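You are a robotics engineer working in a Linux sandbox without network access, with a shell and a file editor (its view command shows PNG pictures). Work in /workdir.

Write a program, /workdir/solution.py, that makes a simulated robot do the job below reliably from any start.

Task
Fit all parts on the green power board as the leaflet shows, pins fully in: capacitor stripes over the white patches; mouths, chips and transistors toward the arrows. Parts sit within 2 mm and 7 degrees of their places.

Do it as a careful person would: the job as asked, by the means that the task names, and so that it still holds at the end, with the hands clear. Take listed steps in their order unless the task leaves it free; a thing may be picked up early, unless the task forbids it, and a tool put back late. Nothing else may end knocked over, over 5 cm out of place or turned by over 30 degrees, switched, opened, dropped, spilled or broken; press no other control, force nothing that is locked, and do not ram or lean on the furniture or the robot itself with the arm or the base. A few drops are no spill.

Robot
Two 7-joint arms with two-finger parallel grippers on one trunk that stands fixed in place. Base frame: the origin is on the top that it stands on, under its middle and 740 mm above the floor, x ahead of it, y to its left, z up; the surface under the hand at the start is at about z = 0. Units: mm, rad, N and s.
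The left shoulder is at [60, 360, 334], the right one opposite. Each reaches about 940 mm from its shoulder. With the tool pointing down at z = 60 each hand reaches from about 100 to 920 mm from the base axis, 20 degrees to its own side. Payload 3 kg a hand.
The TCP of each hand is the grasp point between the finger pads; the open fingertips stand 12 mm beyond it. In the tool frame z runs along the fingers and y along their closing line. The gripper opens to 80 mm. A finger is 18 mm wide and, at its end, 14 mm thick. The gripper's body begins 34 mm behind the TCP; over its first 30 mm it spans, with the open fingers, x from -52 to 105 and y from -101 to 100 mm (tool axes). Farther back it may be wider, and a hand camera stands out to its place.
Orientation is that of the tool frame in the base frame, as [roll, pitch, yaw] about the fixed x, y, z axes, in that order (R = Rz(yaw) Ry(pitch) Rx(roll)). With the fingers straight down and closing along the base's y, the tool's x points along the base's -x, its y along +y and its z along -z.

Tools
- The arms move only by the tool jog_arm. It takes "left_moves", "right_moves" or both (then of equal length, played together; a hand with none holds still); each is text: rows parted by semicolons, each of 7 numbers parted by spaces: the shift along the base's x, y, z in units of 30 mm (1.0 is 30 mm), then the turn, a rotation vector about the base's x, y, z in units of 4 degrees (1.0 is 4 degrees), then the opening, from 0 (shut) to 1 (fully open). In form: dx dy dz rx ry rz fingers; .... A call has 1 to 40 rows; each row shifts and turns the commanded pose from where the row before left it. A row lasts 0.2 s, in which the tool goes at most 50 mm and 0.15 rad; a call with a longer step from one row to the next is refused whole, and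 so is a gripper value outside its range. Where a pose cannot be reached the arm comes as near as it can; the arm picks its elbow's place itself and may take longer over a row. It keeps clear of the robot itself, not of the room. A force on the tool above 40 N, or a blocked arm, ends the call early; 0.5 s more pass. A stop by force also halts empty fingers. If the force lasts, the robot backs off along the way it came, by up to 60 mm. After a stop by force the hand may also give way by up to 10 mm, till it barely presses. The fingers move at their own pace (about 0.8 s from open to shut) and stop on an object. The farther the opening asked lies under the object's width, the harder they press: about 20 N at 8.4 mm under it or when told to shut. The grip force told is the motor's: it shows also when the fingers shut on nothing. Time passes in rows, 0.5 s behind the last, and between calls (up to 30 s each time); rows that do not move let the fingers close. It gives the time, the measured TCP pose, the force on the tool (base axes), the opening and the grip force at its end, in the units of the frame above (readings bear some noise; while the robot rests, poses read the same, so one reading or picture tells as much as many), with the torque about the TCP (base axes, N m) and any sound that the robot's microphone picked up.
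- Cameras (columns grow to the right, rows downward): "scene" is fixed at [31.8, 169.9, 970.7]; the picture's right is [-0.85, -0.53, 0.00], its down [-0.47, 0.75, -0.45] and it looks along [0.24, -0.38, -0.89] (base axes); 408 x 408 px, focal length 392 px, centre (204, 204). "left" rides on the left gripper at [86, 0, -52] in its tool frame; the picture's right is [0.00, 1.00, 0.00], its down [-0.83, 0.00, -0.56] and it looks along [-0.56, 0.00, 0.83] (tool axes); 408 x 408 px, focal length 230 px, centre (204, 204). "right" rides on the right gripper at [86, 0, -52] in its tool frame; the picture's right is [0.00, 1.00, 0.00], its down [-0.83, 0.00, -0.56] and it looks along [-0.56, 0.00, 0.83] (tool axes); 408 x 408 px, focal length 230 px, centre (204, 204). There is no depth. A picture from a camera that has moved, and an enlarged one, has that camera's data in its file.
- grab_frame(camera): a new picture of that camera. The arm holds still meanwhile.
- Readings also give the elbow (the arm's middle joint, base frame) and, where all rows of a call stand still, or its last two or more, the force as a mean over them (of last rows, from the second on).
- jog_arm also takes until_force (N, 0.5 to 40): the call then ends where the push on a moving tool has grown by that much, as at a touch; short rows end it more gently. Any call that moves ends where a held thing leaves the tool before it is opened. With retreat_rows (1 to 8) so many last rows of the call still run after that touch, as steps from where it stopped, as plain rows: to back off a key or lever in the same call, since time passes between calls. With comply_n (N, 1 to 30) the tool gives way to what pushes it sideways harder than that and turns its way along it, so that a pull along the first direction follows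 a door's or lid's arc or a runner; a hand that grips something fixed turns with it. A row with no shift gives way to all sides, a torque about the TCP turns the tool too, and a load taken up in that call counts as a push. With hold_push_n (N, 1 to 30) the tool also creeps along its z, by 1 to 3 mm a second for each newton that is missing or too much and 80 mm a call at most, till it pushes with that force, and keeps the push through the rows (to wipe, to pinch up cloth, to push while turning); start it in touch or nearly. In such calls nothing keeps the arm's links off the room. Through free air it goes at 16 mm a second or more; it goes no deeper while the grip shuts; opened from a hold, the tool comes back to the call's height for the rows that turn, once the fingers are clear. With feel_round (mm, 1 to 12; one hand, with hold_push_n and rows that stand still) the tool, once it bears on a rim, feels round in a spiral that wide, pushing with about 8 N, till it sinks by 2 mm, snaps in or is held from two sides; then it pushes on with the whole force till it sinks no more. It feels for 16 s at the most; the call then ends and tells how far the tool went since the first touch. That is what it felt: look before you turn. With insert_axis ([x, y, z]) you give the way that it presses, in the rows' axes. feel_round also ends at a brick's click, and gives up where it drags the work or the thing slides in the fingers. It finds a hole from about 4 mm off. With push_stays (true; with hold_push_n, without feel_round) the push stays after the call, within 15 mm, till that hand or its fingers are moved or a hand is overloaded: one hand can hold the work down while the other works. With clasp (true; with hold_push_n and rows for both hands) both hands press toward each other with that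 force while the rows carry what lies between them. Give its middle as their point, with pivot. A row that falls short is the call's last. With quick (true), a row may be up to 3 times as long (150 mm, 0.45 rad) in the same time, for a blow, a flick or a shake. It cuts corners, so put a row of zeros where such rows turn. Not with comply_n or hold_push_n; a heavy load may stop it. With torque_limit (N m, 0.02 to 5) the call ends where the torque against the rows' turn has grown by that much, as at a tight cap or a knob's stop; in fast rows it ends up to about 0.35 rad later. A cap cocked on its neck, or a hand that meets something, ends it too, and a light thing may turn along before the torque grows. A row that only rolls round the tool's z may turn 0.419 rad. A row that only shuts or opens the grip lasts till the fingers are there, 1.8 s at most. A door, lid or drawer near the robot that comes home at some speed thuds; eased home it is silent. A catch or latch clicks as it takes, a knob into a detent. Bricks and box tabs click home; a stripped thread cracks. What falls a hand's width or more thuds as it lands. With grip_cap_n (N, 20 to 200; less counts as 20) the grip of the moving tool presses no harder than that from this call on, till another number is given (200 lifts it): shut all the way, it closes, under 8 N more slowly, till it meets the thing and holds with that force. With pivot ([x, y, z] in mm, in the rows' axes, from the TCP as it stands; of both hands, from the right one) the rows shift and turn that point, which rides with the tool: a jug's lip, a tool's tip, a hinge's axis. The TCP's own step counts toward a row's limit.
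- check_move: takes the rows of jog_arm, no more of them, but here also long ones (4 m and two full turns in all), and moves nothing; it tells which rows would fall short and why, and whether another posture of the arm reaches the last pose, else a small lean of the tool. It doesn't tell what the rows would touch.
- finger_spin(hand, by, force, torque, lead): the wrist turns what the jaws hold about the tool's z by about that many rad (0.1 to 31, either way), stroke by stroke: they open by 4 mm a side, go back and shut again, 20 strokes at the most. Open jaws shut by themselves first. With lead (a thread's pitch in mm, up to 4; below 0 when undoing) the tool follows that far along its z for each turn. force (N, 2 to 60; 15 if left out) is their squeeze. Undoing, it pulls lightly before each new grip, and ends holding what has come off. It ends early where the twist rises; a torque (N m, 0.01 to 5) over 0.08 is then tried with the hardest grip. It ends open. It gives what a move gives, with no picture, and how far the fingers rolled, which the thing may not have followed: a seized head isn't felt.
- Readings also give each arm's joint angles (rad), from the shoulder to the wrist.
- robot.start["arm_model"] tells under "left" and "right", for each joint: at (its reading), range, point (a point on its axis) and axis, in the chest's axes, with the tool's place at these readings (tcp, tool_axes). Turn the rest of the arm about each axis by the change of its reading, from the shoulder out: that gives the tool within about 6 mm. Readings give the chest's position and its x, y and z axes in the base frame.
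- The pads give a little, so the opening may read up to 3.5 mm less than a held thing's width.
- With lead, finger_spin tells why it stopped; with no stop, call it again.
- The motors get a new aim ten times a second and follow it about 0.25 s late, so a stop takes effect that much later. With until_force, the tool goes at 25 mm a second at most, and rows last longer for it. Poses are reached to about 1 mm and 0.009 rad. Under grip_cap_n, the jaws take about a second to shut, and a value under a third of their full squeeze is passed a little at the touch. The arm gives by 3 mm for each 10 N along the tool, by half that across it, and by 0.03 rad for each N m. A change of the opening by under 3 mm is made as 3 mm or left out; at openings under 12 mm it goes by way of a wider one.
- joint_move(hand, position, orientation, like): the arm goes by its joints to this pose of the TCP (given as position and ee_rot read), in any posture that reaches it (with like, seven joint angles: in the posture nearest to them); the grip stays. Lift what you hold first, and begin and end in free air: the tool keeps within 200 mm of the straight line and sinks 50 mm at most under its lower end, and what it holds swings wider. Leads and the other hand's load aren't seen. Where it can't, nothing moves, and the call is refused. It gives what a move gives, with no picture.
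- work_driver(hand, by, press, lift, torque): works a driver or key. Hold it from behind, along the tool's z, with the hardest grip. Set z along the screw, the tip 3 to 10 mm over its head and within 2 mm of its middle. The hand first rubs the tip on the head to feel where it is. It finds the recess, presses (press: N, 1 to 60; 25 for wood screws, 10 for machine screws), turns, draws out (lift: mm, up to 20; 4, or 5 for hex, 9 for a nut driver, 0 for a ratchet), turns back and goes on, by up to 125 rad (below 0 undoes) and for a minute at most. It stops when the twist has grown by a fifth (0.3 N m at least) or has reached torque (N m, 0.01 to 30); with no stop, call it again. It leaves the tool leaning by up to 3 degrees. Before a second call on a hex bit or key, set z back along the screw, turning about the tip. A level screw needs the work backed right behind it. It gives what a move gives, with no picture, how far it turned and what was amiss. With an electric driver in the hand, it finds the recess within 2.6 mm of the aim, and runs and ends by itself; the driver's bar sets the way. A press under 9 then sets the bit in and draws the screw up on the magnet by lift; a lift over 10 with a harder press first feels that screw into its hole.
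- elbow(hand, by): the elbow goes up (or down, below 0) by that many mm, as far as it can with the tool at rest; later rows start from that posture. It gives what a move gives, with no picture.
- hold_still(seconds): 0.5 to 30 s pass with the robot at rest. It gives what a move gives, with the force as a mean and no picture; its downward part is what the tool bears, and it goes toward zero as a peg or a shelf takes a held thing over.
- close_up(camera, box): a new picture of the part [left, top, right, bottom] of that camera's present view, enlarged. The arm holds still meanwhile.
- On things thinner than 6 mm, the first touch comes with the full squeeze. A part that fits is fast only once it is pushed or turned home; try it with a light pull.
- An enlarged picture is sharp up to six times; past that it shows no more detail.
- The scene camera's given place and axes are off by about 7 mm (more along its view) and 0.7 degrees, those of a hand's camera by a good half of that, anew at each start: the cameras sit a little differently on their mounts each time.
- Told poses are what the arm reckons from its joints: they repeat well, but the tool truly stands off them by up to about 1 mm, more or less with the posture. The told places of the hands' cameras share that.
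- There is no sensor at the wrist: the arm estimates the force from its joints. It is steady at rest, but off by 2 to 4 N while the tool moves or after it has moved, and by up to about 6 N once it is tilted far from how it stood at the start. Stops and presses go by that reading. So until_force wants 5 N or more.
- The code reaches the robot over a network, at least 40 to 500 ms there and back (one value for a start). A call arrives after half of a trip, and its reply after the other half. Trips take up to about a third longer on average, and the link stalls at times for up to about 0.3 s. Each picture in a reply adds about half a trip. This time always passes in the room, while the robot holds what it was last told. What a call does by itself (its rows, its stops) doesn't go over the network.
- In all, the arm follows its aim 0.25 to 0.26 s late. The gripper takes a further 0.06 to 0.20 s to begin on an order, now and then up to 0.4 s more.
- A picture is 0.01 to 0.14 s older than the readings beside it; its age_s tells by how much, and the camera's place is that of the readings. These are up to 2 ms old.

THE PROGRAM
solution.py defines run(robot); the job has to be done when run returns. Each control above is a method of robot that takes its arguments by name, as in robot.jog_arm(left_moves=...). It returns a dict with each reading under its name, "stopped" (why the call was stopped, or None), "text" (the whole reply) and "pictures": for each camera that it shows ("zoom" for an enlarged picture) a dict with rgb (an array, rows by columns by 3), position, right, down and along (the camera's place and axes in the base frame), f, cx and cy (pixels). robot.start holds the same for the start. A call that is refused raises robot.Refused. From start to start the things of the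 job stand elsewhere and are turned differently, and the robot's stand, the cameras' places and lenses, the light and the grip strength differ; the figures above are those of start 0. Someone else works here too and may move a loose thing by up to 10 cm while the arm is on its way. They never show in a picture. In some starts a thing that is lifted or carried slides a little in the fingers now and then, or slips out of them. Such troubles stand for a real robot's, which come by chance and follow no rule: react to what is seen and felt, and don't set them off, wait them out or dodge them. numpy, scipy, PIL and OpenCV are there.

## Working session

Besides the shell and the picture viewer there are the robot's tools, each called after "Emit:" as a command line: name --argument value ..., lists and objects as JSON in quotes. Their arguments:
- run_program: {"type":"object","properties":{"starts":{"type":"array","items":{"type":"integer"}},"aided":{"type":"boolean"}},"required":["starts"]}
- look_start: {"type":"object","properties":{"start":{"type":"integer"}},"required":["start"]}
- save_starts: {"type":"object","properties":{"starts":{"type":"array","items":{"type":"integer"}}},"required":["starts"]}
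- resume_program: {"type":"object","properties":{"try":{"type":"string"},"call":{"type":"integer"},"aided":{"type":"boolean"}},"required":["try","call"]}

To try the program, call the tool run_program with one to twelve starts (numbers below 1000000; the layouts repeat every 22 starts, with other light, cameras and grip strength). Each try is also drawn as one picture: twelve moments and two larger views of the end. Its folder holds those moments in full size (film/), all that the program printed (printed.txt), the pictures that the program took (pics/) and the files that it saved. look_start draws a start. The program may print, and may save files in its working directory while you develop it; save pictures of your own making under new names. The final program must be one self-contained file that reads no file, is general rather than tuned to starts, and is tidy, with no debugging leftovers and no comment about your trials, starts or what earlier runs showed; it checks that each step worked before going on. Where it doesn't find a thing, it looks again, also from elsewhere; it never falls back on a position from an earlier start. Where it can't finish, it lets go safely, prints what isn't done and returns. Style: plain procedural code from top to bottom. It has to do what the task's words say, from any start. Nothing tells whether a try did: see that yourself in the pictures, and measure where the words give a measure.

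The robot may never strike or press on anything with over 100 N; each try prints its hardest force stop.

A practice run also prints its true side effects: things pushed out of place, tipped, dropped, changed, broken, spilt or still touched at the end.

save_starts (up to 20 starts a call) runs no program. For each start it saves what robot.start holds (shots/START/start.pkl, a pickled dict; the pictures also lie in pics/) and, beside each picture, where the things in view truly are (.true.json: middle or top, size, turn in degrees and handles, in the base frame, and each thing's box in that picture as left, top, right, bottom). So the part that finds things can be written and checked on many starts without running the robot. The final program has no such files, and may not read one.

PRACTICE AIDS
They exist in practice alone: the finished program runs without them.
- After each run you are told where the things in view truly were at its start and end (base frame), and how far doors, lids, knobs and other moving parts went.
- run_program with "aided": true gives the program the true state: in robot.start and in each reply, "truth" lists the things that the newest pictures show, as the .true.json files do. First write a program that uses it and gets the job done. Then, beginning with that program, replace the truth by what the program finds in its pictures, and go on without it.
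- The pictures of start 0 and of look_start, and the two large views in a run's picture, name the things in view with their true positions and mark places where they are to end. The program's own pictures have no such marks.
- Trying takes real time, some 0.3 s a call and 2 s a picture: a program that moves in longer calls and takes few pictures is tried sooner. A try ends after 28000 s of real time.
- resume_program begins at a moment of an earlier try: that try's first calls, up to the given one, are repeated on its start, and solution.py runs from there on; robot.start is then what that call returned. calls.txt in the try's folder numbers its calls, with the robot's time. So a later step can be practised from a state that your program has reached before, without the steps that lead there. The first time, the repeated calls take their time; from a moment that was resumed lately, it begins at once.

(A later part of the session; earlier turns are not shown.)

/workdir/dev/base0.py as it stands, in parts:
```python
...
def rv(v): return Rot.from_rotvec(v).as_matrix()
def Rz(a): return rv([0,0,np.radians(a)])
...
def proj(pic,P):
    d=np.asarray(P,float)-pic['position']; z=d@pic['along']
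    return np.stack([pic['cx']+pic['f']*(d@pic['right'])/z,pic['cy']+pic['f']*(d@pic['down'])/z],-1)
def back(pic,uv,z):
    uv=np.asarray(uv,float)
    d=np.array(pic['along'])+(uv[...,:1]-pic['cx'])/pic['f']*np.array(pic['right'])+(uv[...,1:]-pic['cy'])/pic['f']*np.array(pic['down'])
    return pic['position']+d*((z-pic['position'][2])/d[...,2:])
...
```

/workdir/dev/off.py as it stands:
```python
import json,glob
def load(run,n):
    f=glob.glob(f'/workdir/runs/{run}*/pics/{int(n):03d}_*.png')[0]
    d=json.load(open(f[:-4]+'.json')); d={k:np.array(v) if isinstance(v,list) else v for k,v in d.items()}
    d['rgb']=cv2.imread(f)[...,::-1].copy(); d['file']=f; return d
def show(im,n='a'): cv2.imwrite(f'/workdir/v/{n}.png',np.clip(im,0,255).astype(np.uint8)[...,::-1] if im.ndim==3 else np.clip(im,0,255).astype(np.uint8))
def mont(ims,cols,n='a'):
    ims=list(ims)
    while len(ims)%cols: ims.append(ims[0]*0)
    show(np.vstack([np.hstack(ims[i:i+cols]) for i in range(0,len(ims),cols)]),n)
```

View /workdir/v/a.png

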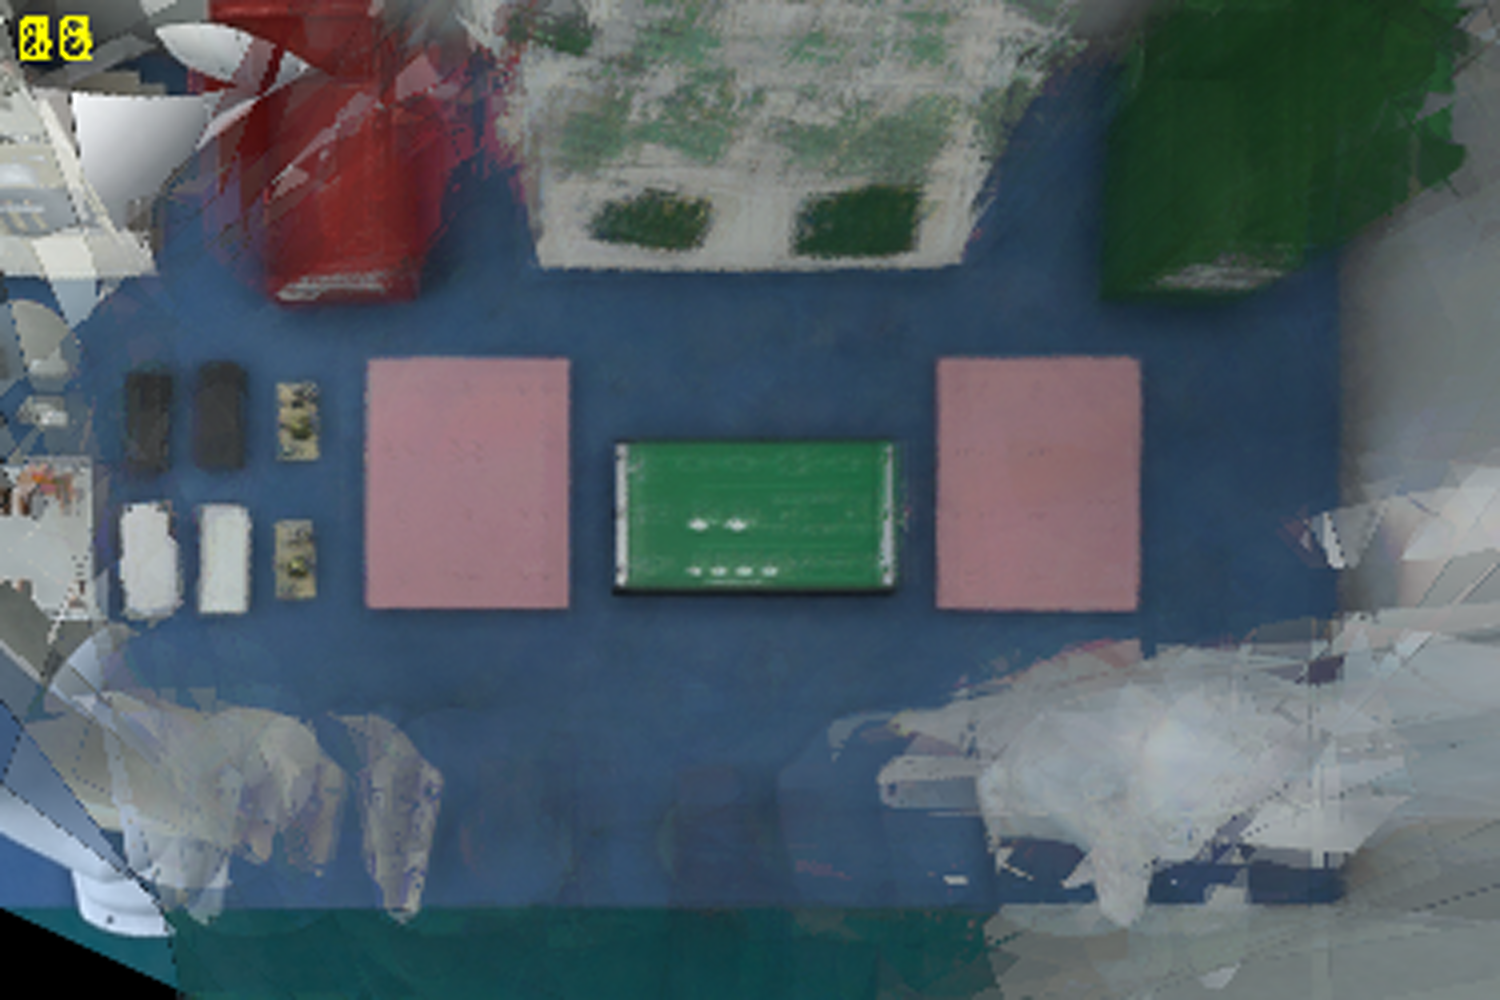

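```bash
cd /workdir; cat > /tmp/q.py <<'E'
exec(open('/workdir/dev/base0.py').read());exec(open('/workdir/dev/off.py').read())
BP=pickle.load(open('dev/bp.pkl','rb'))
im=np.full((700,1000,3),255,np.uint8); im2=im.copy()
for s in range(22):
    T={}
    for c in ['scene','left','right']:
        for t in json.load(open(f'shots/{s}/pics/000_{c}.true.json'))['things']: T[(t['name'],tuple(t['centre']))]=t
    for t in T.values():
        c=np.array(t['centre']); d=c-BP[s][0]
        col=(255,0,0) if t['foot_top_z'][0]>1 or 10<t['tilt']<85 else (0,0,0)
        if s!=5: cv2.circle(im,(int(500-d[1]*.75),int(330-d[0]*.75)),3,col,-1)
        cv2.circle(im2,(int(450-c[1]*.6),int(560-c[0]*.6)),3,col,-1)
for u0,u1,v0,v1 in ((-384,-180,-88,162),(187,391,-88,162),(-138,145,-75,80),(-212,212,252,400),(352,500,220,400),(-480,-335,218,400),(-475,-432,-80,140),(590,600,-388,400)):
    cv2.rectangle(im,(int(500+u0*.75),int(330-v0*.75)),(int(500+u1*.75),int(330-v1*.75)),(0,150,0))
for x,y,r in ((60,360,90),(60,-360,90),(-73,-17,40)): cv2.circle(im2,(int(450-y*.6),int(560-x*.6)),int(r*.6),(0,150,0))
P=[load('009',n) for n in [int(f.split('/')[-1][:3]) for f in sorted(glob.glob('runs/009*/pics/*.png'))[3:]]]
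print([p['file'] for p in P])
show(np.vstack([np.hstack([cv2.resize(i,(816,571),interpolation=cv2.INTER_AREA) for i in (im,im2)]),np.hstack([p['rgb'] for p in P])]))
E
python3 /tmp/q.py
```

```text
['/workdir/runs/009_start21/pics/071_left.png', '/workdir/runs/009_start21/pics/072_right.png', '/workdir/runs/009_start21/pics/074_left.png', '/workdir/runs/009_start21/pics/077_right.png']
```

View /workdir/v/a.png

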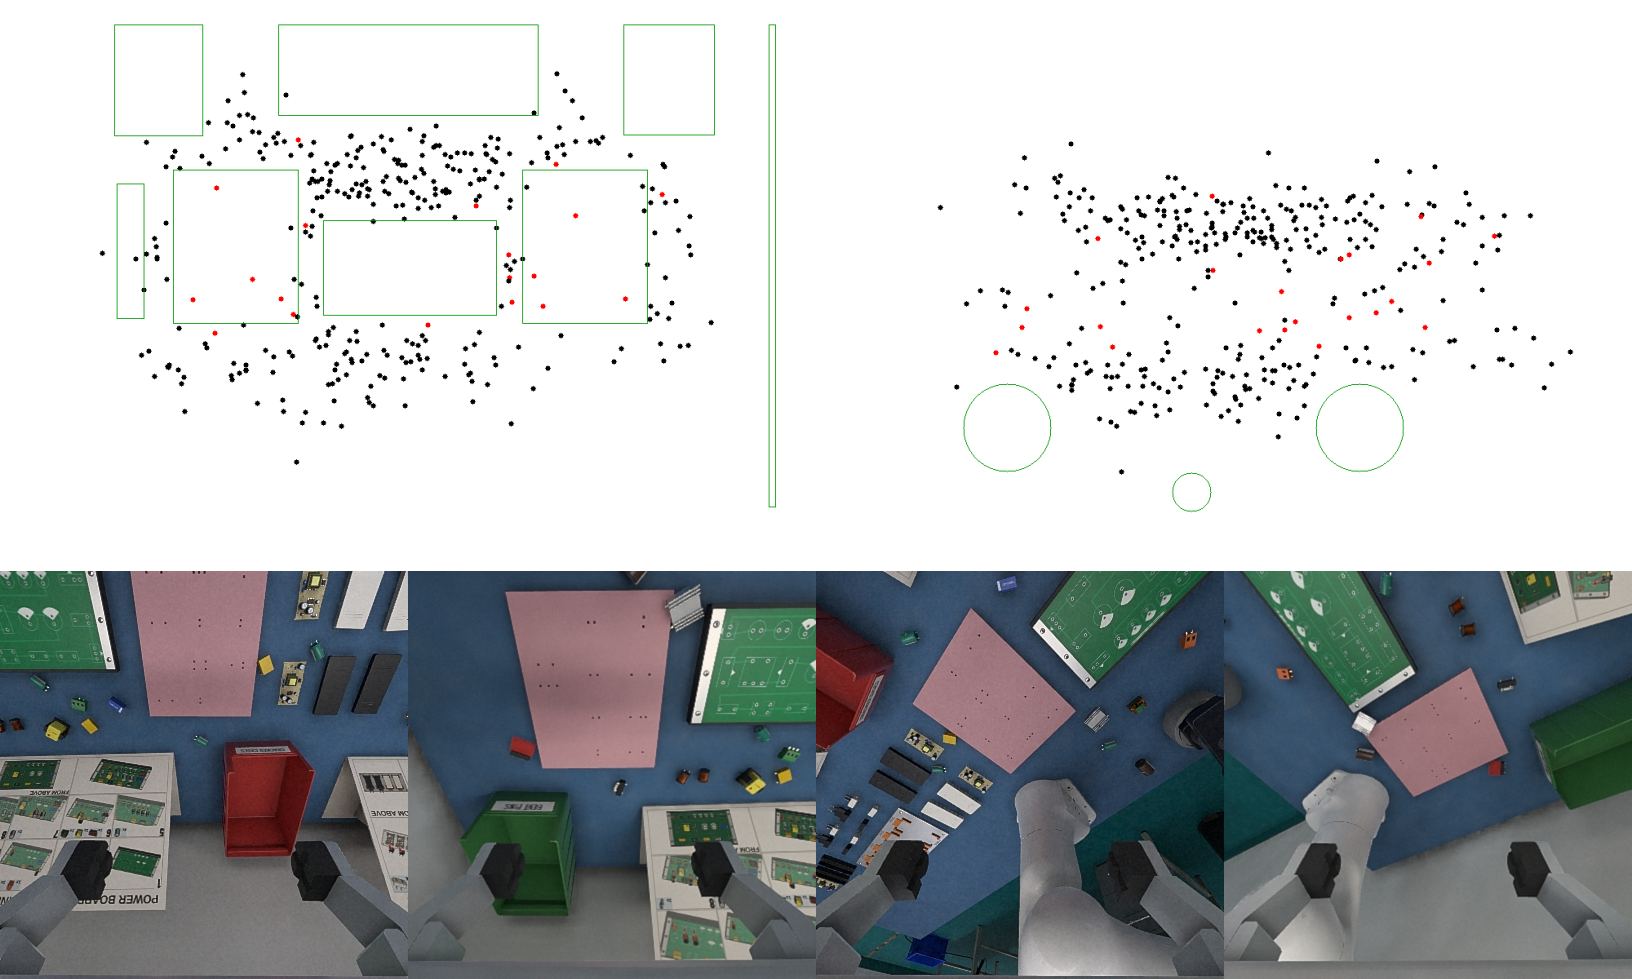

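```bash
cd /workdir; cat >> dev/off.py <<'E'
def fix(p,c=(2.31,.46,-6.56,.27,-.17,.65)):
    c=np.array(c); R=np.array([p['right'],p['down'],p['along']]).T; p=dict(p)
    p['position']=p['position']+R@c[:3]; R=R@rv(c[3:]/100); p['right'],p['down'],p['along']=R.T; return p
def plane(p,O,A,B,ra,rb,s,grid=10):
    a,b=np.meshgrid(np.arange(*ra,1/s),np.arange(*rb,1/s))
    uv=proj(p,np.array(O)+a[...,None]*np.array(A)+b[...,None]*np.array(B)).astype(np.float32)-.5
    im=cv2.remap(p['rgb'],uv[...,0],uv[...,1],cv2.INTER_CUBIC); im=(255*(im/255.)**.7).astype(np.uint8); o=im.copy()
    for x in range(int(np.ceil(ra[0]/grid))*grid,ra[1],grid):
        cv2.line(o,(int((x-ra[0])*s),0),(int((x-ra[0])*s),9999),(255,255,0) if x else (255,0,0)); cv2.putText(im,str(x),(int((x-ra[0])*s)+1,10),0,.33,(255,255,0))
    for y in range(int(np.ceil(rb[0]/grid))*grid,rb[1],grid):
        cv2.line(o,(0,int((y-rb[0])*s)),(9999,int((y-rb[0])*s)),(255,255,0) if y else (255,0,0)); cv2.putText(im,str(y),(0,int((y-rb[0])*s)-1),0,.33,(255,255,0))
    return cv2.addWeighted(im,.7,o,.3,0)
E
cat > /tmp/q.py <<'E'
exec(open('/workdir/dev/base0.py').read());exec(open('/workdir/dev/off.py').read())
a=plane(fix(load('005',22)),[350,150,250],[-1,0,0],[0,0,-1],(-70,120),(-160,25),3.6)
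b=plane(fix(load('005',24)),[350,150,250],[-1,0,0],[0,0,-1],(-115,115),(-160,25),3.6)
show(np.hstack([a,b]))
p=load('009',71); print(p['position'])
B=np.array([271,-37.5,0])
def uvz(P): return np.round([-(P[1]-B[1]),P[0]-B[0],P[2]])
def tri(*obs):
    A=0;b=0
    for p,uv in obs:
        d=back(p,uv,0)-p['position']; d/=np.linalg.norm(d); M=np.eye(3)-np.outer(d,d); A=A+M; b=b+M@p['position']
    return np.linalg.solve(A,b)
ims=[]
for p in (load('009',71),fix(load('009',72)),load('009',0),):
    print(p['file'])
E
python3 /tmp/q.py
```

```text
[262.7 249.1 453.4]
/workdir/runs/009_start21/pics/071_left.png
/workdir/runs/009_start21/pics/072_right.png
/workdir/runs/009_start21/pics/000_scene.png
```

View /workdir/v/a.png

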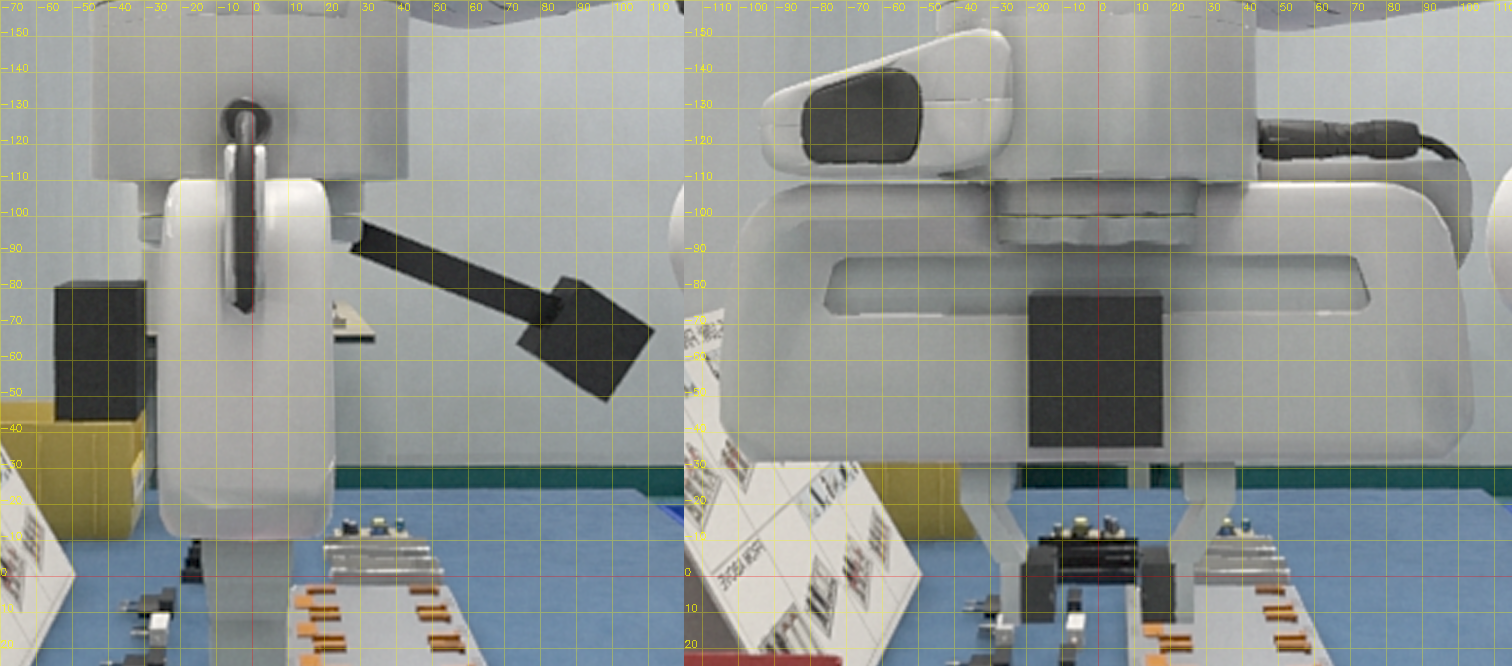

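```bash
cd /workdir; cat > /tmp/q.py <<'E'
exec(open('/workdir/dev/base0.py').read());exec(open('/workdir/dev/off.py').read())
B=np.array([271,-37.55,0]); RB=Rz(-89.89)
def ln(im,p,pts,col=(255,255,0),k=2):
    pts=np.array(pts,float); Q=np.concatenate([np.linspace(a,b,20) for a,b in zip(pts[:-1],pts[1:])])@RB.T+B
    Q=Q[(Q-p['position'])@p['along']>30]
    if len(Q): cv2.polylines(im,[(proj(p,Q)*k*16).astype(np.int32)],False,col,1,cv2.LINE_AA,4)
def rect(u0,u1,v0,v1,z): return [(u0,v0,z),(u1,v0,z),(u1,v1,z),(u0,v1,z),(u0,v0,z)]
ims=[]
for p in (load('009',71),fix(load('009',72)),fix(load('009',77)),fix(load('005',21))):
    im=cv2.resize(p['rgb'],None,fx=2,fy=2,interpolation=cv2.INTER_CUBIC)
    ln(im,p,rect(-137,137,-74,74,22)); ln(im,p,rect(-380,-180,-90,160,8)); ln(im,p,rect(180,380,-90,160,8))
    ln(im,p,[(-212,250,0),(212,250,0),(212,400,257),(-212,400,257),(-212,250,0)])
    for u0,u1 in ((345,495),(-485,-335)):
        ln(im,p,rect(u0,u1,220,455,0),(0,255,255))
        for u in (u0,u1): ln(im,p,[(u,220,0),(u,220,60),(u,260,125),(u,455,125),(u,455,0)])
    ln(im,p,[(590,480,0),(590,-388,0),(-900,-388,0)]);ln(im,p,[(590,480,0),(-900,480,0)])
    ln(im,p,rect(-475,-430,-82,0,5));ln(im,p,rect(-475,-430,58,140,5))
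    ims.append(im)
mont(ims,2)
E
python3 /tmp/q.py
```

```text
(no output)
```

View /workdir/v/a.png

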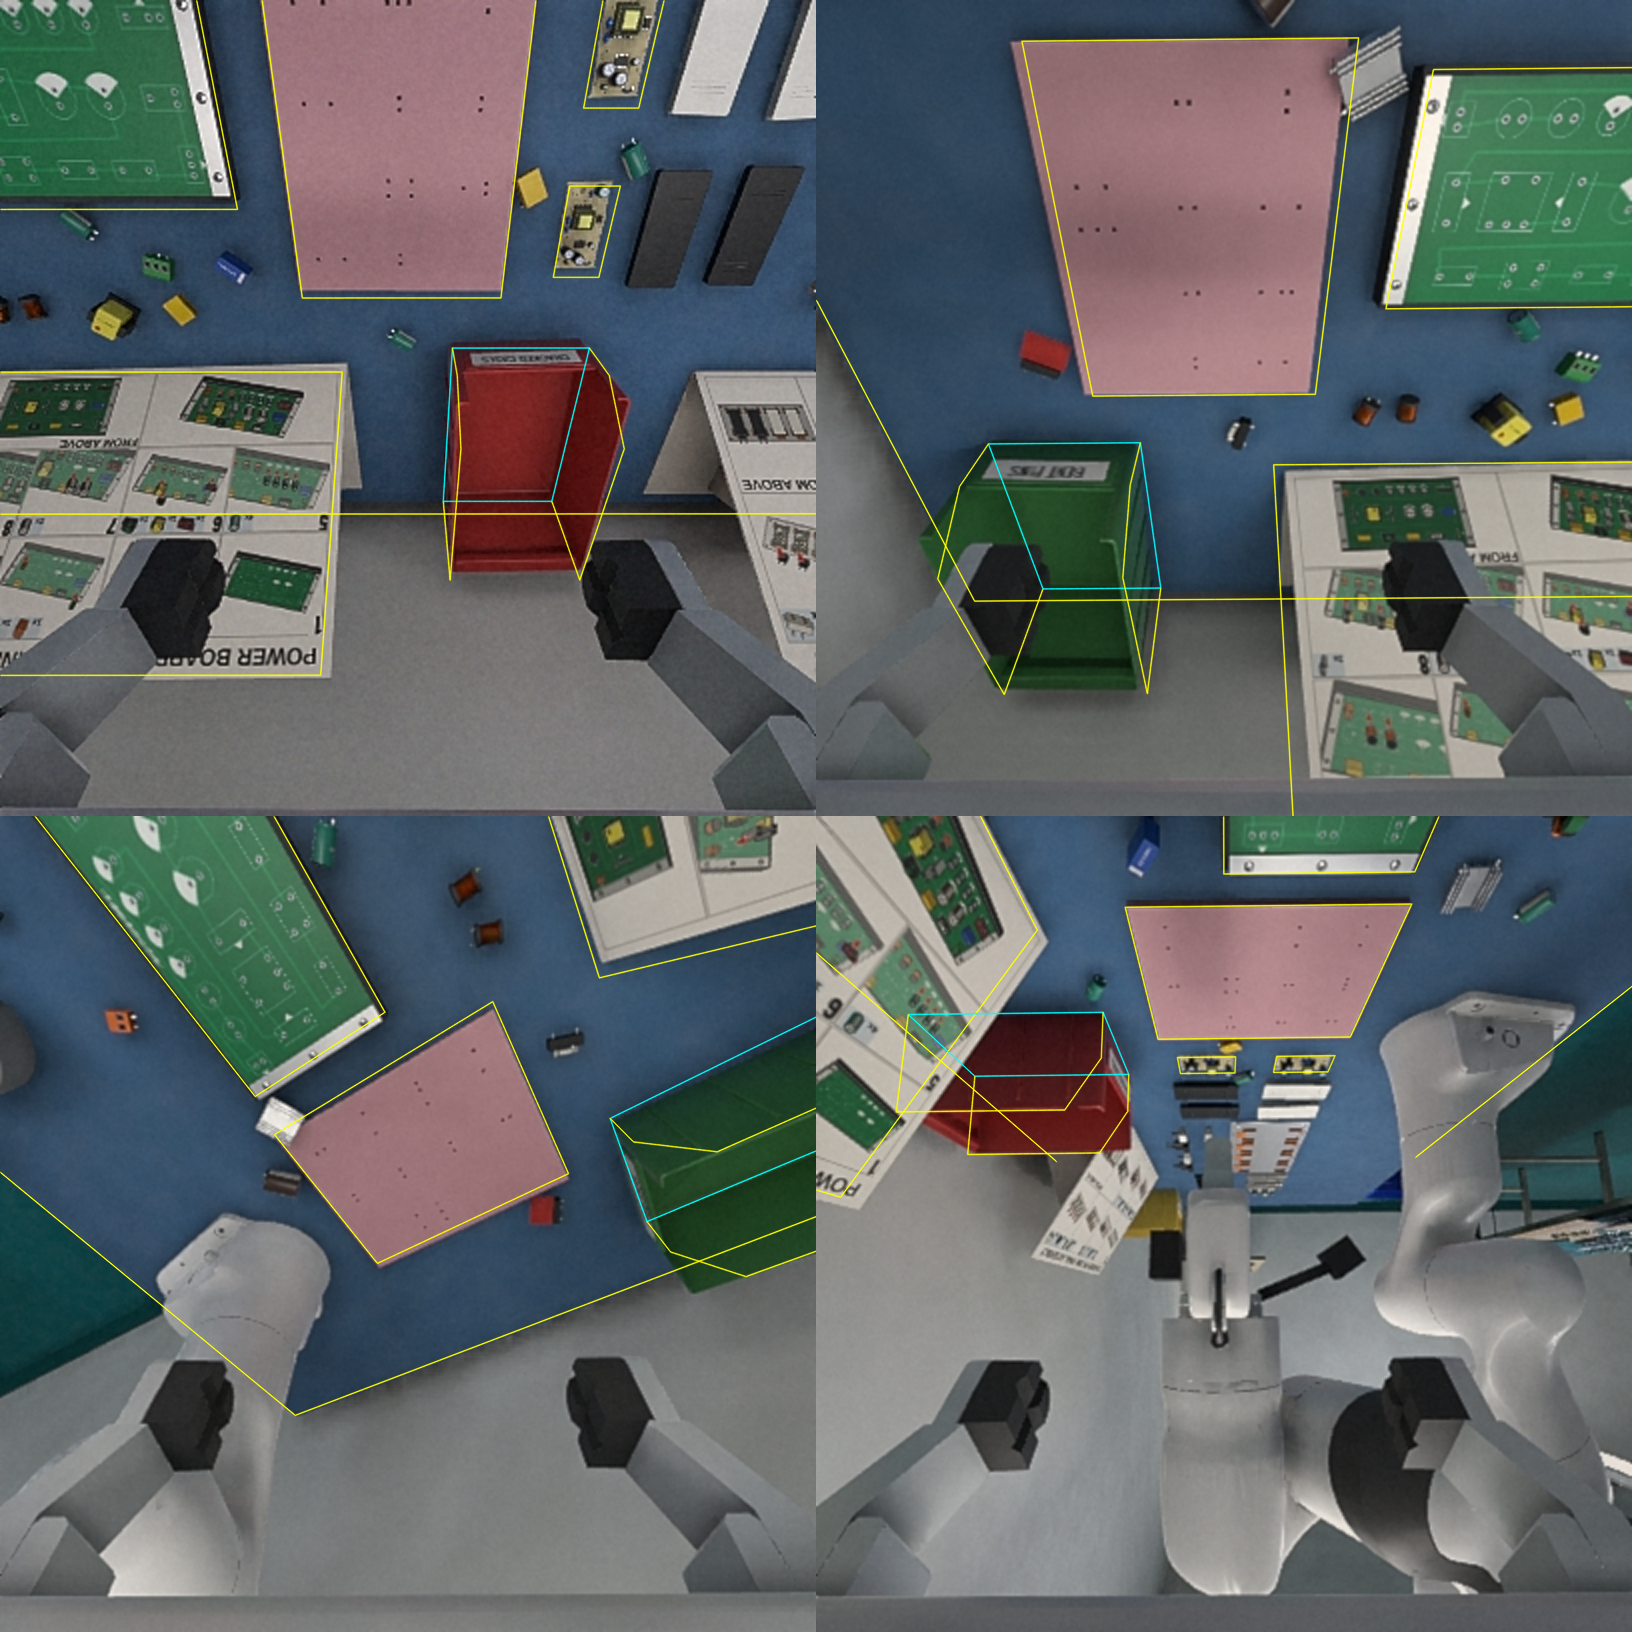

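```bash
cd /workdir; cat > /tmp/q.py <<'E'
exec(open('/workdir/dev/base0.py').read());exec(open('/workdir/dev/off.py').read())
L=[(5,(394,-453,7.5),-114),(24,(475,-284,12),162),(36,(448,-167,9),-110),(51,(455,-46,35),53),(67,(451,16,11),-149),(83,(405,9,13),-106),(98,(404,84,25.5),-127),(114,(368,-51,8),134),(129,(137,126,13),-176),(144,(105,58,8),87),(159,(134,-61,13),55),(173,(153,-263,12.5),-133)]
ims=[]
for n,c,yaw in L:
    R=Rz(yaw); ims.append(plane(fix(load('007',n)),c,R[:,0],-R[:,1],(-23,23),(-23,23),10,5))
mont(ims,4)
E
python3 /tmp/q.py
```

```text
(no output)
```

View /workdir/v/a.png

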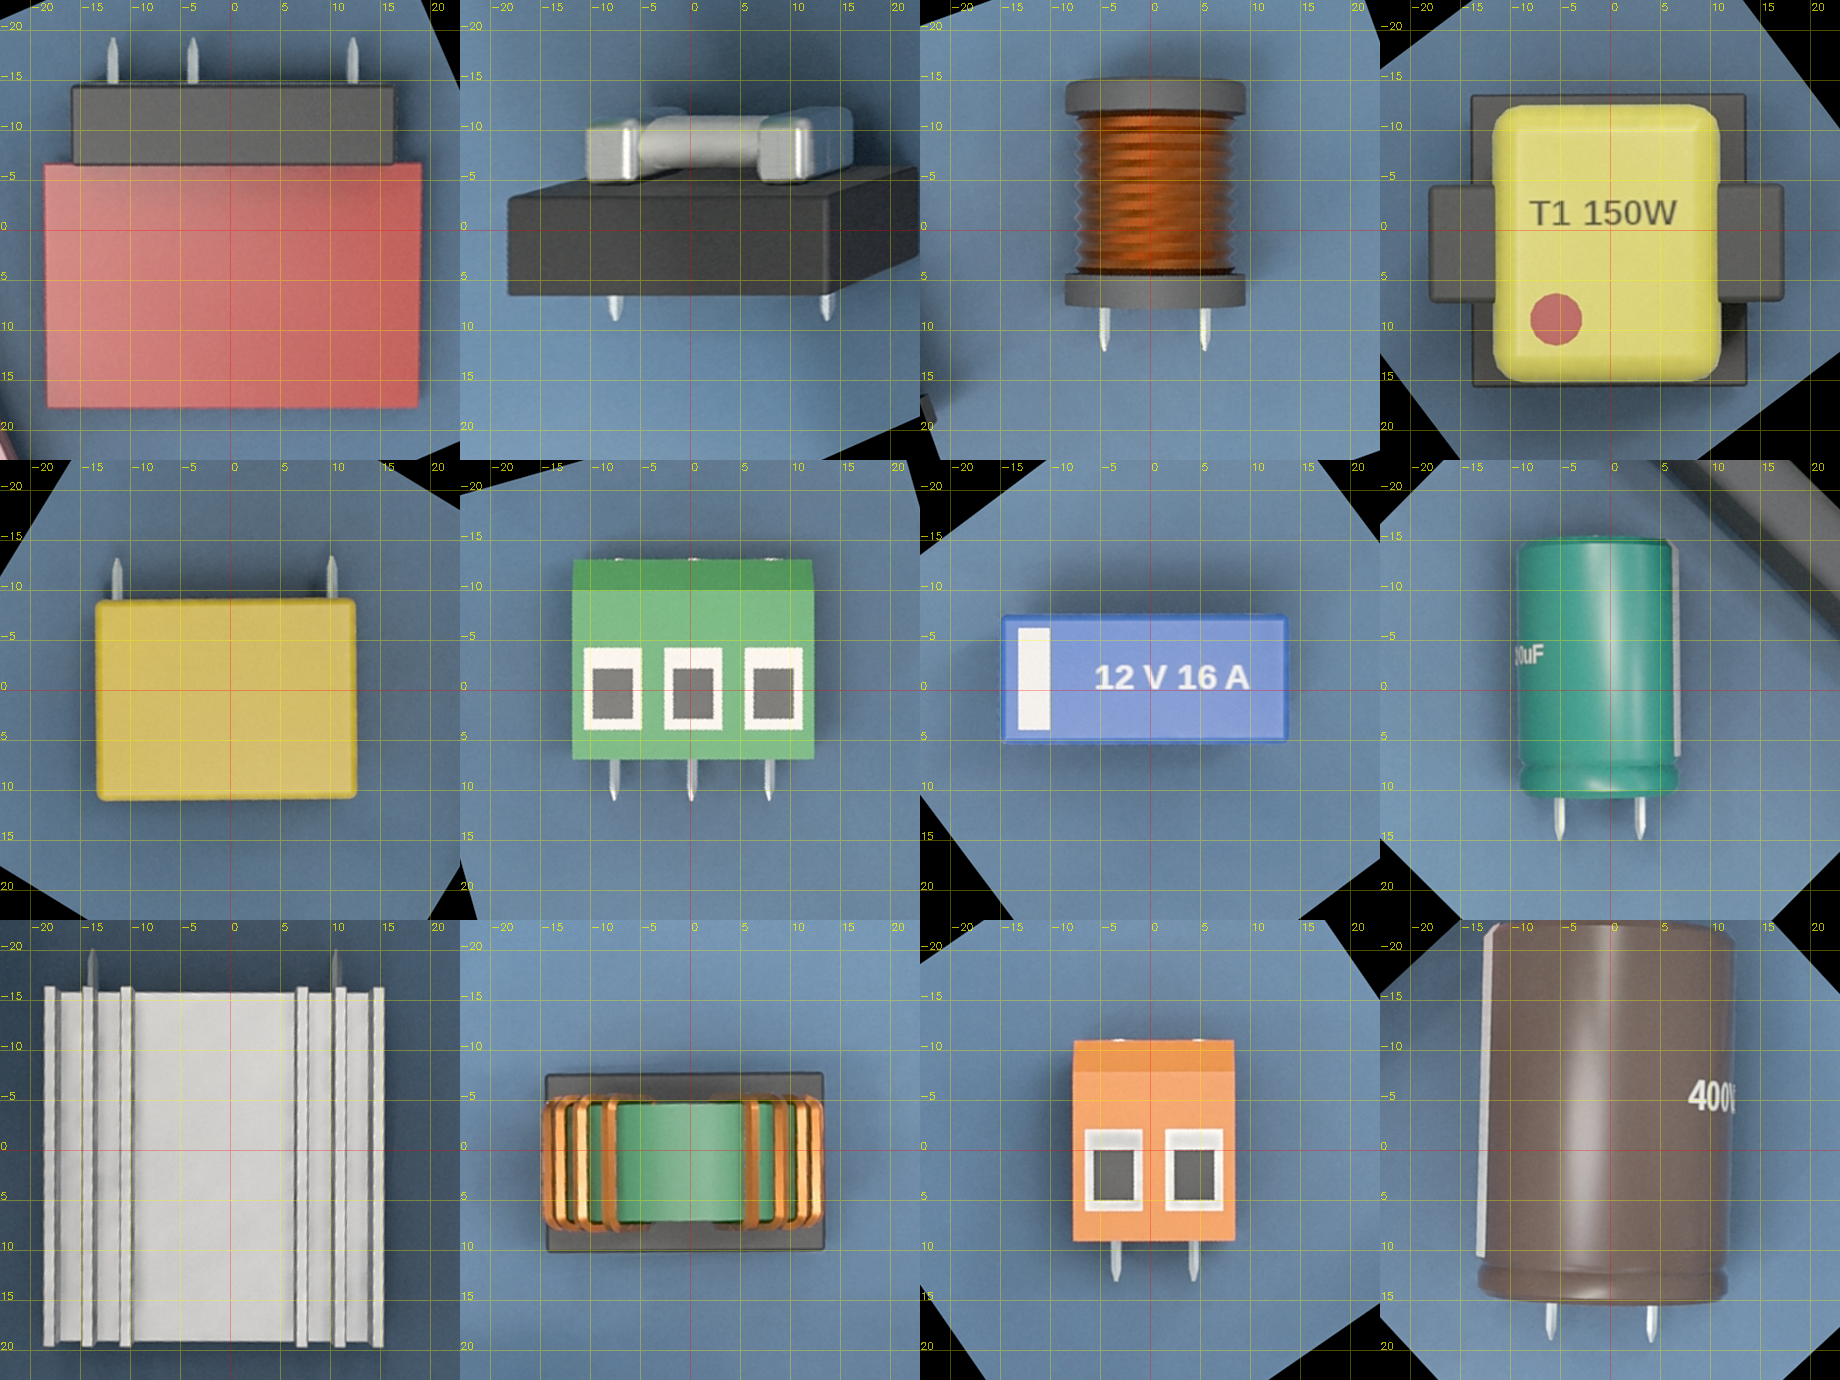

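```bash
cd /workdir; mkdir -p src; cat > src/p0_head.py <<'E'
"""Fits the 19 parts of the power board, in the order of the leaflet.

Each part is found by fitting its 3-D model to pictures of the hand cameras. A part that lies on its
side is taken by its foot and handed to the other hand, which holds it from the top. The held part
is measured with both cameras, set into its holes by touch, and looked at again.

Units are mm and degrees; poses are 4 x 4 matrices. A part's frame has its origin in the middle of
its underside, z up, and its front (stripe, mouths, chips, transistor) toward -y. The board's frame
has x along the rows of holes and y toward the leaflet.
"""
import itertools

import cv2
import numpy as np
from scipy import ndimage
from scipy.optimize import least_squares
from scipy.spatial.transform import Rotation

HANDS = ("left", "right")
OTHER = {"left": "right", "right": "left"}
S = {}  # the state of this run: the robot, its last reading, and all that has been seen so far


# ---------------------------------------------------------------- poses

def shift(x, y, z):
    T = np.eye(4)
    T[:3, 3] = x, y, z
    return T


def twist(vector, offset=(0, 0, 0)):
    """The pose with this rotation vector (rad) and this offset."""
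    T = shift(*offset)
    T[:3, :3] = cv2.Rodrigues(np.asarray(vector, float))[0]
    return T


def turn(axis, degrees):
    return twist(np.eye(3)["xyz".index(axis)] * np.radians(degrees))


def inverse(T):
    out = np.eye(4)
    out[:3, :3] = T[:3, :3].T
    out[:3, 3] = -T[:3, :3].T @ T[:3, 3]
    return out


def carry(T, points):
    return np.asarray(points, float) @ T[:3, :3].T + T[:3, 3]


def placed(T, point):
    """The pose with the orientation of T and its origin at the point."""
    out = T.copy()
    out[:3, 3] = point
    return out


def unit(v):
    return v / np.maximum(np.linalg.norm(v, axis=-1, keepdims=True), 1e-9)


def difference(A, B):
    """Shift and rotation vector (rad), in base axes, that lead from pose A to pose B."""
    return np.r_[B[:3, 3] - A[:3, 3], Rotation.from_matrix(B[:3, :3] @ A[:3, :3].T).as_rotvec()]


def apart(A, B):
    """Distance and angle between two poses."""
    d = difference(A, B)
    return np.linalg.norm(d[:3]), np.degrees(np.linalg.norm(d[3:]))


def angle(a, b):
    return np.degrees(np.arccos(np.clip(np.dot(a, b), -1, 1)))


DOWN = turn("y", 180)

E
cat > src/p2_arm.py <<'E'

# ---------------------------------------------------------------- the arms

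def read_arm_model():
    start = S["robot"].start
    chest = shift(*start["chest position"])
    chest[:3, :3] = np.array(start["chest axes"]).T
    S["arms"] = {}
    for hand in HANDS:
        m = start["arm_model"][hand]
        tool = shift(*m["tcp"])
        tool[:3, :3] = Rotation.from_matrix(np.array(m["tool_axes"]).T).as_matrix()
        S["arms"][hand] = dict(at=np.array(m["at"]), range=np.array(m["range"]), tool=chest @ tool,
                               point=carry(chest, m["point"]), axis=unit(np.array(m["axis"]) @ chest[:3, :3].T))


def forward(hand, q):
    """Tool pose at these joint angles, and a point and the axis of each joint."""
    m = S["arms"][hand]
    R, p = np.eye(3), np.zeros(3)
    points, axes = np.empty((7, 3)), np.empty((7, 3))
    for i, step in enumerate(Rotation.from_rotvec(m["axis"] * (q - m["at"])[:, None]).as_matrix()):
        points[i], axes[i] = R @ m["point"][i] + p, R @ m["axis"][i]
        R = R @ step
        p = points[i] - R @ m["point"][i]
    T = shift(*p)
    T[:3, :3] = R
    return T @ m["tool"], points, axes


def posture(hand, T, near=None):
    """Joint angles for a tool pose, with the elbow up and some way from the joints' ends, or None."""
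    m = S["arms"][hand]
    low, high = m["range"][:, 0] + JOINT_MARGIN, m["range"][:, 1] - JOINT_MARGIN
    wrist = T[:3, 3] - 207 * T[:3, 2] - m["point"][0]
    if not 150 < np.linalg.norm(wrist) < 800:
        return None
    if near is None:
        q = np.array([np.arctan2(wrist[1], wrist[0]) * m["axis"][0, 2], 0.2, 0, 2.0, 0, 1.0, 0])
        q[6] = difference(forward(hand, q)[0], T)[3:] @ forward(hand, q)[2][6]
    else:
        q = np.array(near, float)
    for _ in range(40):
        now, points, axes = forward(hand, q)
        error = difference(now, T) / [300, 300, 300, 1, 1, 1]
        if np.abs(error).max() < 0.001:
            q[6] = (q[6] - low[6]) % (2 * np.pi) + low[6]
            return q if q[6] < high[6] else None
        J = np.r_[np.cross(axes, now[:3, 3] - points).T / 300, axes.T]
        J[:, :6] *= (q[:6] > low[:6]) & (q[:6] < high[:6]) | ((J.T @ error)[:6] * (low + high - 2 * q)[:6] > 0)
        back = J.T @ np.linalg.inv(J @ J.T + 0.001 * np.eye(6))
        step = back @ error + (np.eye(7) - back @ J)[:, 2] * -q[2] * min(0.5, 5 * np.abs(error).max())
        q += step / max(1, 2 * np.abs(step).max())
        q[:6] = np.clip(q[:6], low[:6], high[:6])
    return None


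def command(name, **arguments):
    reply = getattr(S["robot"], name)(**arguments)
    if "left_position" in reply:
        S["reading"] = reply
    return reply


def tool(hand):
    T = shift(*S["reading"][hand + "_position"])
    T[:3, :3] = Rotation.from_euler("xyz", S["reading"][hand + "_ee_rot"]).as_matrix()
    return T


def joints(hand):
    return np.array(S["reading"][hand + "_joint angles"])


def gap(hand):
    return S["reading"][hand + "_finger_gap"]


def rows_through(hand, poses, step=42.0):
    """Rows of jog_arm that lead from the commanded pose through these poses."""
    rows, last = [], S["aim"][hand]
    for T in poses:
        d = difference(last, T)
        n = int(np.ceil(max(np.linalg.norm(d[:3]) / step, np.linalg.norm(d[3:]) / 0.14, 1e-6)))
        row = np.r_[d[:3] / 30 / n, np.degrees(d[3:]) / 4 / n, S["opening"][hand] / 80]
        rows += [" ".join("%.5f" % x for x in row)] * n
        last = T
    return rows


def follow(hand, poses, step=42.0, **options):
    """Moves through the poses; tells whether the hand got to the last without a stop."""
    rows = rows_through(hand, poses, step)
    for i in range(0, len(rows), 40):
        reply = command("jog_arm", **{hand + "_moves": ";".join(rows[i:i + 40])}, **options)
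        if reply["stopped"]:
            S["aim"][hand] = tool(hand)
            return False
    S["aim"][hand] = poses[-1]
    distance, turned = apart(tool(hand), poses[-1])
    if distance > 5 or turned > 2:
        S["aim"][hand] = tool(hand)
        return False
    return True


def in_reach(hand, poses):
    rows = rows_through(hand, poses)
    if len(rows) > 40:
        rows = rows_through(hand, poses[3::4] + poses[-1:], step=150)[:40]
    return "fall short" not in command("check_move", **{hand + "_moves": ";".join(rows)})["text"]
E
cat > dev/e1.py <<'E'
JOINT_MARGIN=.06
def run(robot):
    import time
    S.update(robot=robot,reading=robot.start); read_arm_model()
    S['aim']={h:tool(h) for h in HANDS}; S['opening']={h:80 for h in HANDS}
    np.set_printoptions(precision=2,suppress=True,linewidth=150)
    follow('left',[shift(330,450,400)@DOWN]); h='right'
    print(apart(forward('left',joints('left'))[0],tool('left')))
    for r in (300,270,250,230,210,190,780,800,820):
        follow(h,[shift(400,-300,200)@DOWN])
        T=shift(60+r*.95,-360+r*.312,130)@DOWN if r<400 else shift(60+r*.45,-360+r*.893,130)@turn('z',60)@DOWN
        low=shift(0,0,-85)@T
        t=time.time(); q=posture(h,low); t=time.time()-t
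        print(r,'mine',q,round(t,3),command('check_move',right_moves=';'.join(rows_through(h,[T,low])))['text'][:210])
        if r<400: print('    ',follow(h,[T]),joints(h),posture(h,T))
    follow(h,[shift(400,-300,200)@DOWN]); print(joints(h))
    for yaw in (90,60):
      for roll in (0,90,-90):
        T=shift(430,0,200)@turn('z',yaw)@turn('y',90)@turn('z',roll+180)
        print(yaw,roll,posture(h,T),follow(h,[T]),joints(h))
      follow(h,[shift(430,0,200)@turn('z',yaw)@turn('y',90)@turn('z',180)])
    follow(h,[shift(400,-300,200)@DOWN]); print(joints(h))
E
cat src/p0_head.py src/p2_arm.py dev/e1.py > solution.py
```

```text
(no output)
```

Emit:
run_program --starts '[21]'

```text
start 21: the program ran to its end; ended at 56 s after 35 calls; force stops 0; side effects: none; picture: runs/010_start21/film.png
truly, at the start (base frame, mm): fuse holder middle [475.0, -284.0, 6.0], turned 162.0 degrees; yellow film capacitor middle [451.0, 16.0, 6.0], turned -149.0 degrees; yellow film capacitor middle [336.0, 357.0, 7.0], turned -152.0 degrees; blue relay middle [404.0, 84.0, 13.0], turned -127.0 degrees; green terminal middle [405.0, 9.0, 7.0], turned -106.0 degrees; orange terminal middle [134.0, -61.0, 7.0], turned 55.0 degrees; drum inductor middle [448.0, -167.0, 9.0], turned -110.0 degrees; drum inductor middle [449.0, -131.0, 9.0], turned -89.0 degrees; small capacitor middle [368.0, -51.0, 8.0], turned 134.0 degrees; small capacitor middle [312.0, 443.0, 8.0], turned -56.0 degrees; small capacitor middle [482.0, 242.0, 8.0], turned -30.0 degrees; small capacitor middle [71.0, 148.0, 8.0], turned 169.0 degrees; ring choke middle [105.0, 58.0, 17.0], turned 87.0 degrees; large transformer middle [455.0, -46.0, 18.0], turned 53.0 degrees; red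 control card middle [394.0, -453.0, 4.0], turned -114.0 degrees; large capacitor middle [-30.0, 126.0, 13.0], turned 98.0 degrees
truly, at the end (base frame, mm): fuse holder middle [475.0, -284.0, 6.0], turned 162.0 degrees; yellow film capacitor middle [451.0, 16.0, 6.0], turned -149.0 degrees; yellow film capacitor middle [336.0, 357.0, 7.0], turned -152.0 degrees; blue relay middle [404.0, 84.0, 13.0], turned -127.0 degrees; green terminal middle [405.0, 9.0, 7.0], turned -106.0 degrees; orange terminal middle [134.0, -61.0, 7.0], turned 55.0 degrees; drum inductor middle [448.0, -167.0, 9.0], turned -110.0 degrees; drum inductor middle [449.0, -131.0, 9.0], turned -89.0 degrees; small capacitor middle [368.0, -51.0, 8.0], turned 134.0 degrees; small capacitor middle [312.0, 443.0, 8.0], turned -56.0 degrees; small capacitor middle [482.0, 242.0, 8.0], turned -30.0 degrees; small capacitor middle [71.0, 148.0, 8.0], turned 169.0 degrees; ring choke middle [105.0, 58.0, 17.0], turned 87.0 degrees; large transformer middle [455.0, -46.0, 18.0], turned 53.0 degrees; red control card middle [394.0, -453.0, 4.0], turned -114.0 degrees; large capacitor middle [-30.0, 126.0, 13.0], turned 98.0 degrees
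226622240244), np.float64(0.05856985745251823))
300 mine [ 0.48  0.15 -0.05  2.98  0.4   0.02  0.03] 0.003 every row is in reach
     True [ 0.04 -0.3   0.37  3.03  0.27  0.4   0.14] [ 1.18 -0.49 -1.12  2.98 -0.88  0.58  0.9 ]
270 mine [-0.17  0.15  0.19  2.98 -1.09  0.03  1.11] 0.002 every row is in reach
     True [-0.58 -0.79  1.28  3.03  1.18  0.83 -0.43] None
250 mine [-0.55  0.17  0.49  2.98 -1.4   0.08  1.34] 0.005 right hand would fall short: row 3, 6 (row 3: joint 4 at its end (1 is at the shoulder); short by 16.0 mm and 0.0 rad; another posture of the arm reaches the last pose)
     False [-0.67 -1.29  1.43  3.03  1.41  1.31 -0.56] None
230 mine None 0.008 right hand would fall short: row 1, 2, 5 (row 1: the arm would meet the robot's body; short by 6.0 mm and 0.0 rad; another posture of the arm reaches the last pose)
     False [-0.68 -1.36  1.43  3.03  1.41  1.38 -0.57] None
210 mine [ 0.25  0.16 -0.33  2.98 -1.84 -0.05  1.76] 0.011 right hand would fall short: row 1, 2, 3, 4, 5 (row 1: the arm would meet the robot's body; short by 19.0 mm and 0.0 rad; another posture of the arm reaches the last pose)
     False [-0.7  -1.4   1.42  3.03  1.4   1.42 -0.59] None
190 mine [ 0.09  0.15 -0.18  2.98 -2.07 -0.03  1.99] 0.004 right hand would fall short: row 1, 2, 3, 4, 5, 6 (row 1: the arm would meet the robot's body; short by 15.0 mm and 0.0 rad; no clear posture reaches the last pose from here; it does with the tool turned by [-0
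     False [-0.71 -1.41  1.4   3.03  1.38  1.43 -0.6 ] None
780 mine [ 1.1   1.16 -0.    0.97  0.    1.01  0.06] 0.002 every row is in reach
800 mine None 0.0 every row is in reach
820 mine None 0.0 right hand would fall short: row 17 (row 17: the arm is stretched; short by 14.0 mm and 0.017 rad; no clear posture reaches the last pose from here; it does with the tool turned by [0.454, -0.262, 0.0] rad abou
[-0.97 -1.02  1.25  2.77  1.07  1.17 -0.59]
90 0 [0.31 0.28 0.11 2.51 1.96 1.4  0.31] True [-1.7  -0.49  2.14  2.55  2.18  1.76  0.47]
90 90 [ 0.42  0.28 -0.    2.52  1.97  1.43  1.89] True [-1.87 -0.4   2.31  2.54  2.11  1.67  2.  ]
90 -90 [ 0.34  0.28  0.08  2.51  1.96  1.41 -1.25] True [-1.5  -0.68  1.97  2.57  2.32  1.91 -0.99]
60 0 [0.6  0.16 0.02 2.7  2.7  1.31 0.12] True [-1.53 -0.26  2.22  2.72  2.79  1.38  0.29]
60 90 None True [-1.75 -0.21  2.41  2.71  2.77  1.37  1.81]
60 -90 [ 0.66  0.16 -0.03  2.7   2.71  1.32 -1.45] True [-1.31 -0.37  2.04  2.72  2.86  1.43 -1.19]
[-2.33  0.5   2.42  2.85 -0.5   0.74  0.54]
```

```bash
cd /workdir; cut -c1-290 runs/010*/printed.txt
```

```text
(np.float64(0.5235226622240244), np.float64(0.05856985745251823))
300 mine [ 0.48  0.15 -0.05  2.98  0.4   0.02  0.03] 0.003 every row is in reach
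     True [ 0.04 -0.3   0.37  3.03  0.27  0.4   0.14] [ 1.18 -0.49 -1.12  2.98 -0.88  0.58  0.9 ]
270 mine [-0.17  0.15  0.19  2.98 -1.09  0.03  1.11] 0.002 every row is in reach
     True [-0.58 -0.79  1.28  3.03  1.18  0.83 -0.43] None
250 mine [-0.55  0.17  0.49  2.98 -1.4   0.08  1.34] 0.005 right hand would fall short: row 3, 6 (row 3: joint 4 at its end (1 is at the shoulder); short by 16.0 mm and 0.0 rad; another posture of the arm reaches the last pose)
     False [-0.67 -1.29  1.43  3.03  1.41  1.31 -0.56] None
230 mine None 0.008 right hand would fall short: row 1, 2, 5 (row 1: the arm would meet the robot's body; short by 6.0 mm and 0.0 rad; another posture of the arm reaches the last pose)
     False [-0.68 -1.36  1.43  3.03  1.41  1.38 -0.57] None
210 mine [ 0.25  0.16 -0.33  2.98 -1.84 -0.05  1.76] 0.011 right hand would fall short: row 1, 2, 3, 4, 5 (row 1: the arm would meet the robot's body; short by 19.0 mm and 0.0 rad; another posture of the arm reaches the last pose)
     False [-0.7  -1.4   1.42  3.03  1.4   1.42 -0.59] None
190 mine [ 0.09  0.15 -0.18  2.98 -2.07 -0.03  1.99] 0.004 right hand would fall short: row 1, 2, 3, 4, 5, 6 (row 1: the arm would meet the robot's body; short by 15.0 mm and 0.0 rad; no clear posture reaches the last pose from here; it does with the tool turned by [-0
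     False [-0.71 -1.41  1.4   3.03  1.38  1.43 -0.6 ] None
780 mine [ 1.1   1.16 -0.    0.97  0.    1.01  0.06] 0.002 every row is in reach
800 mine None 0.0 every row is in reach
820 mine None 0.0 right hand would fall short: row 17 (row 17: the arm is stretched; short by 14.0 mm and 0.017 rad; no clear posture reaches the last pose from here; it does with the tool turned by [0.454, -0.262, 0.0] rad abou
[-0.97 -1.02  1.25  2.77  1.07  1.17 -0.59]
90 0 [0.31 0.28 0.11 2.51 1.96 1.4  0.31] True [-1.7  -0.49  2.14  2.55  2.18  1.76  0.47]
90 90 [ 0.42  0.28 -0.    2.52  1.97  1.43  1.89] True [-1.87 -0.4   2.31  2.54  2.11  1.67  2.  ]
90 -90 [ 0.34  0.28  0.08  2.51  1.96  1.41 -1.25] True [-1.5  -0.68  1.97  2.57  2.32  1.91 -0.99]
60 0 [0.6  0.16 0.02 2.7  2.7  1.31 0.12] True [-1.53 -0.26  2.22  2.72  2.79  1.38  0.29]
60 90 None True [-1.75 -0.21  2.41  2.71  2.77  1.37  1.81]
60 -90 [ 0.66  0.16 -0.03  2.7   2.71  1.32 -1.45] True [-1.31 -0.37  2.04  2.72  2.86  1.43 -1.19]
[-2.33  0.5   2.42  2.85 -0.5   0.74  0.54]
```

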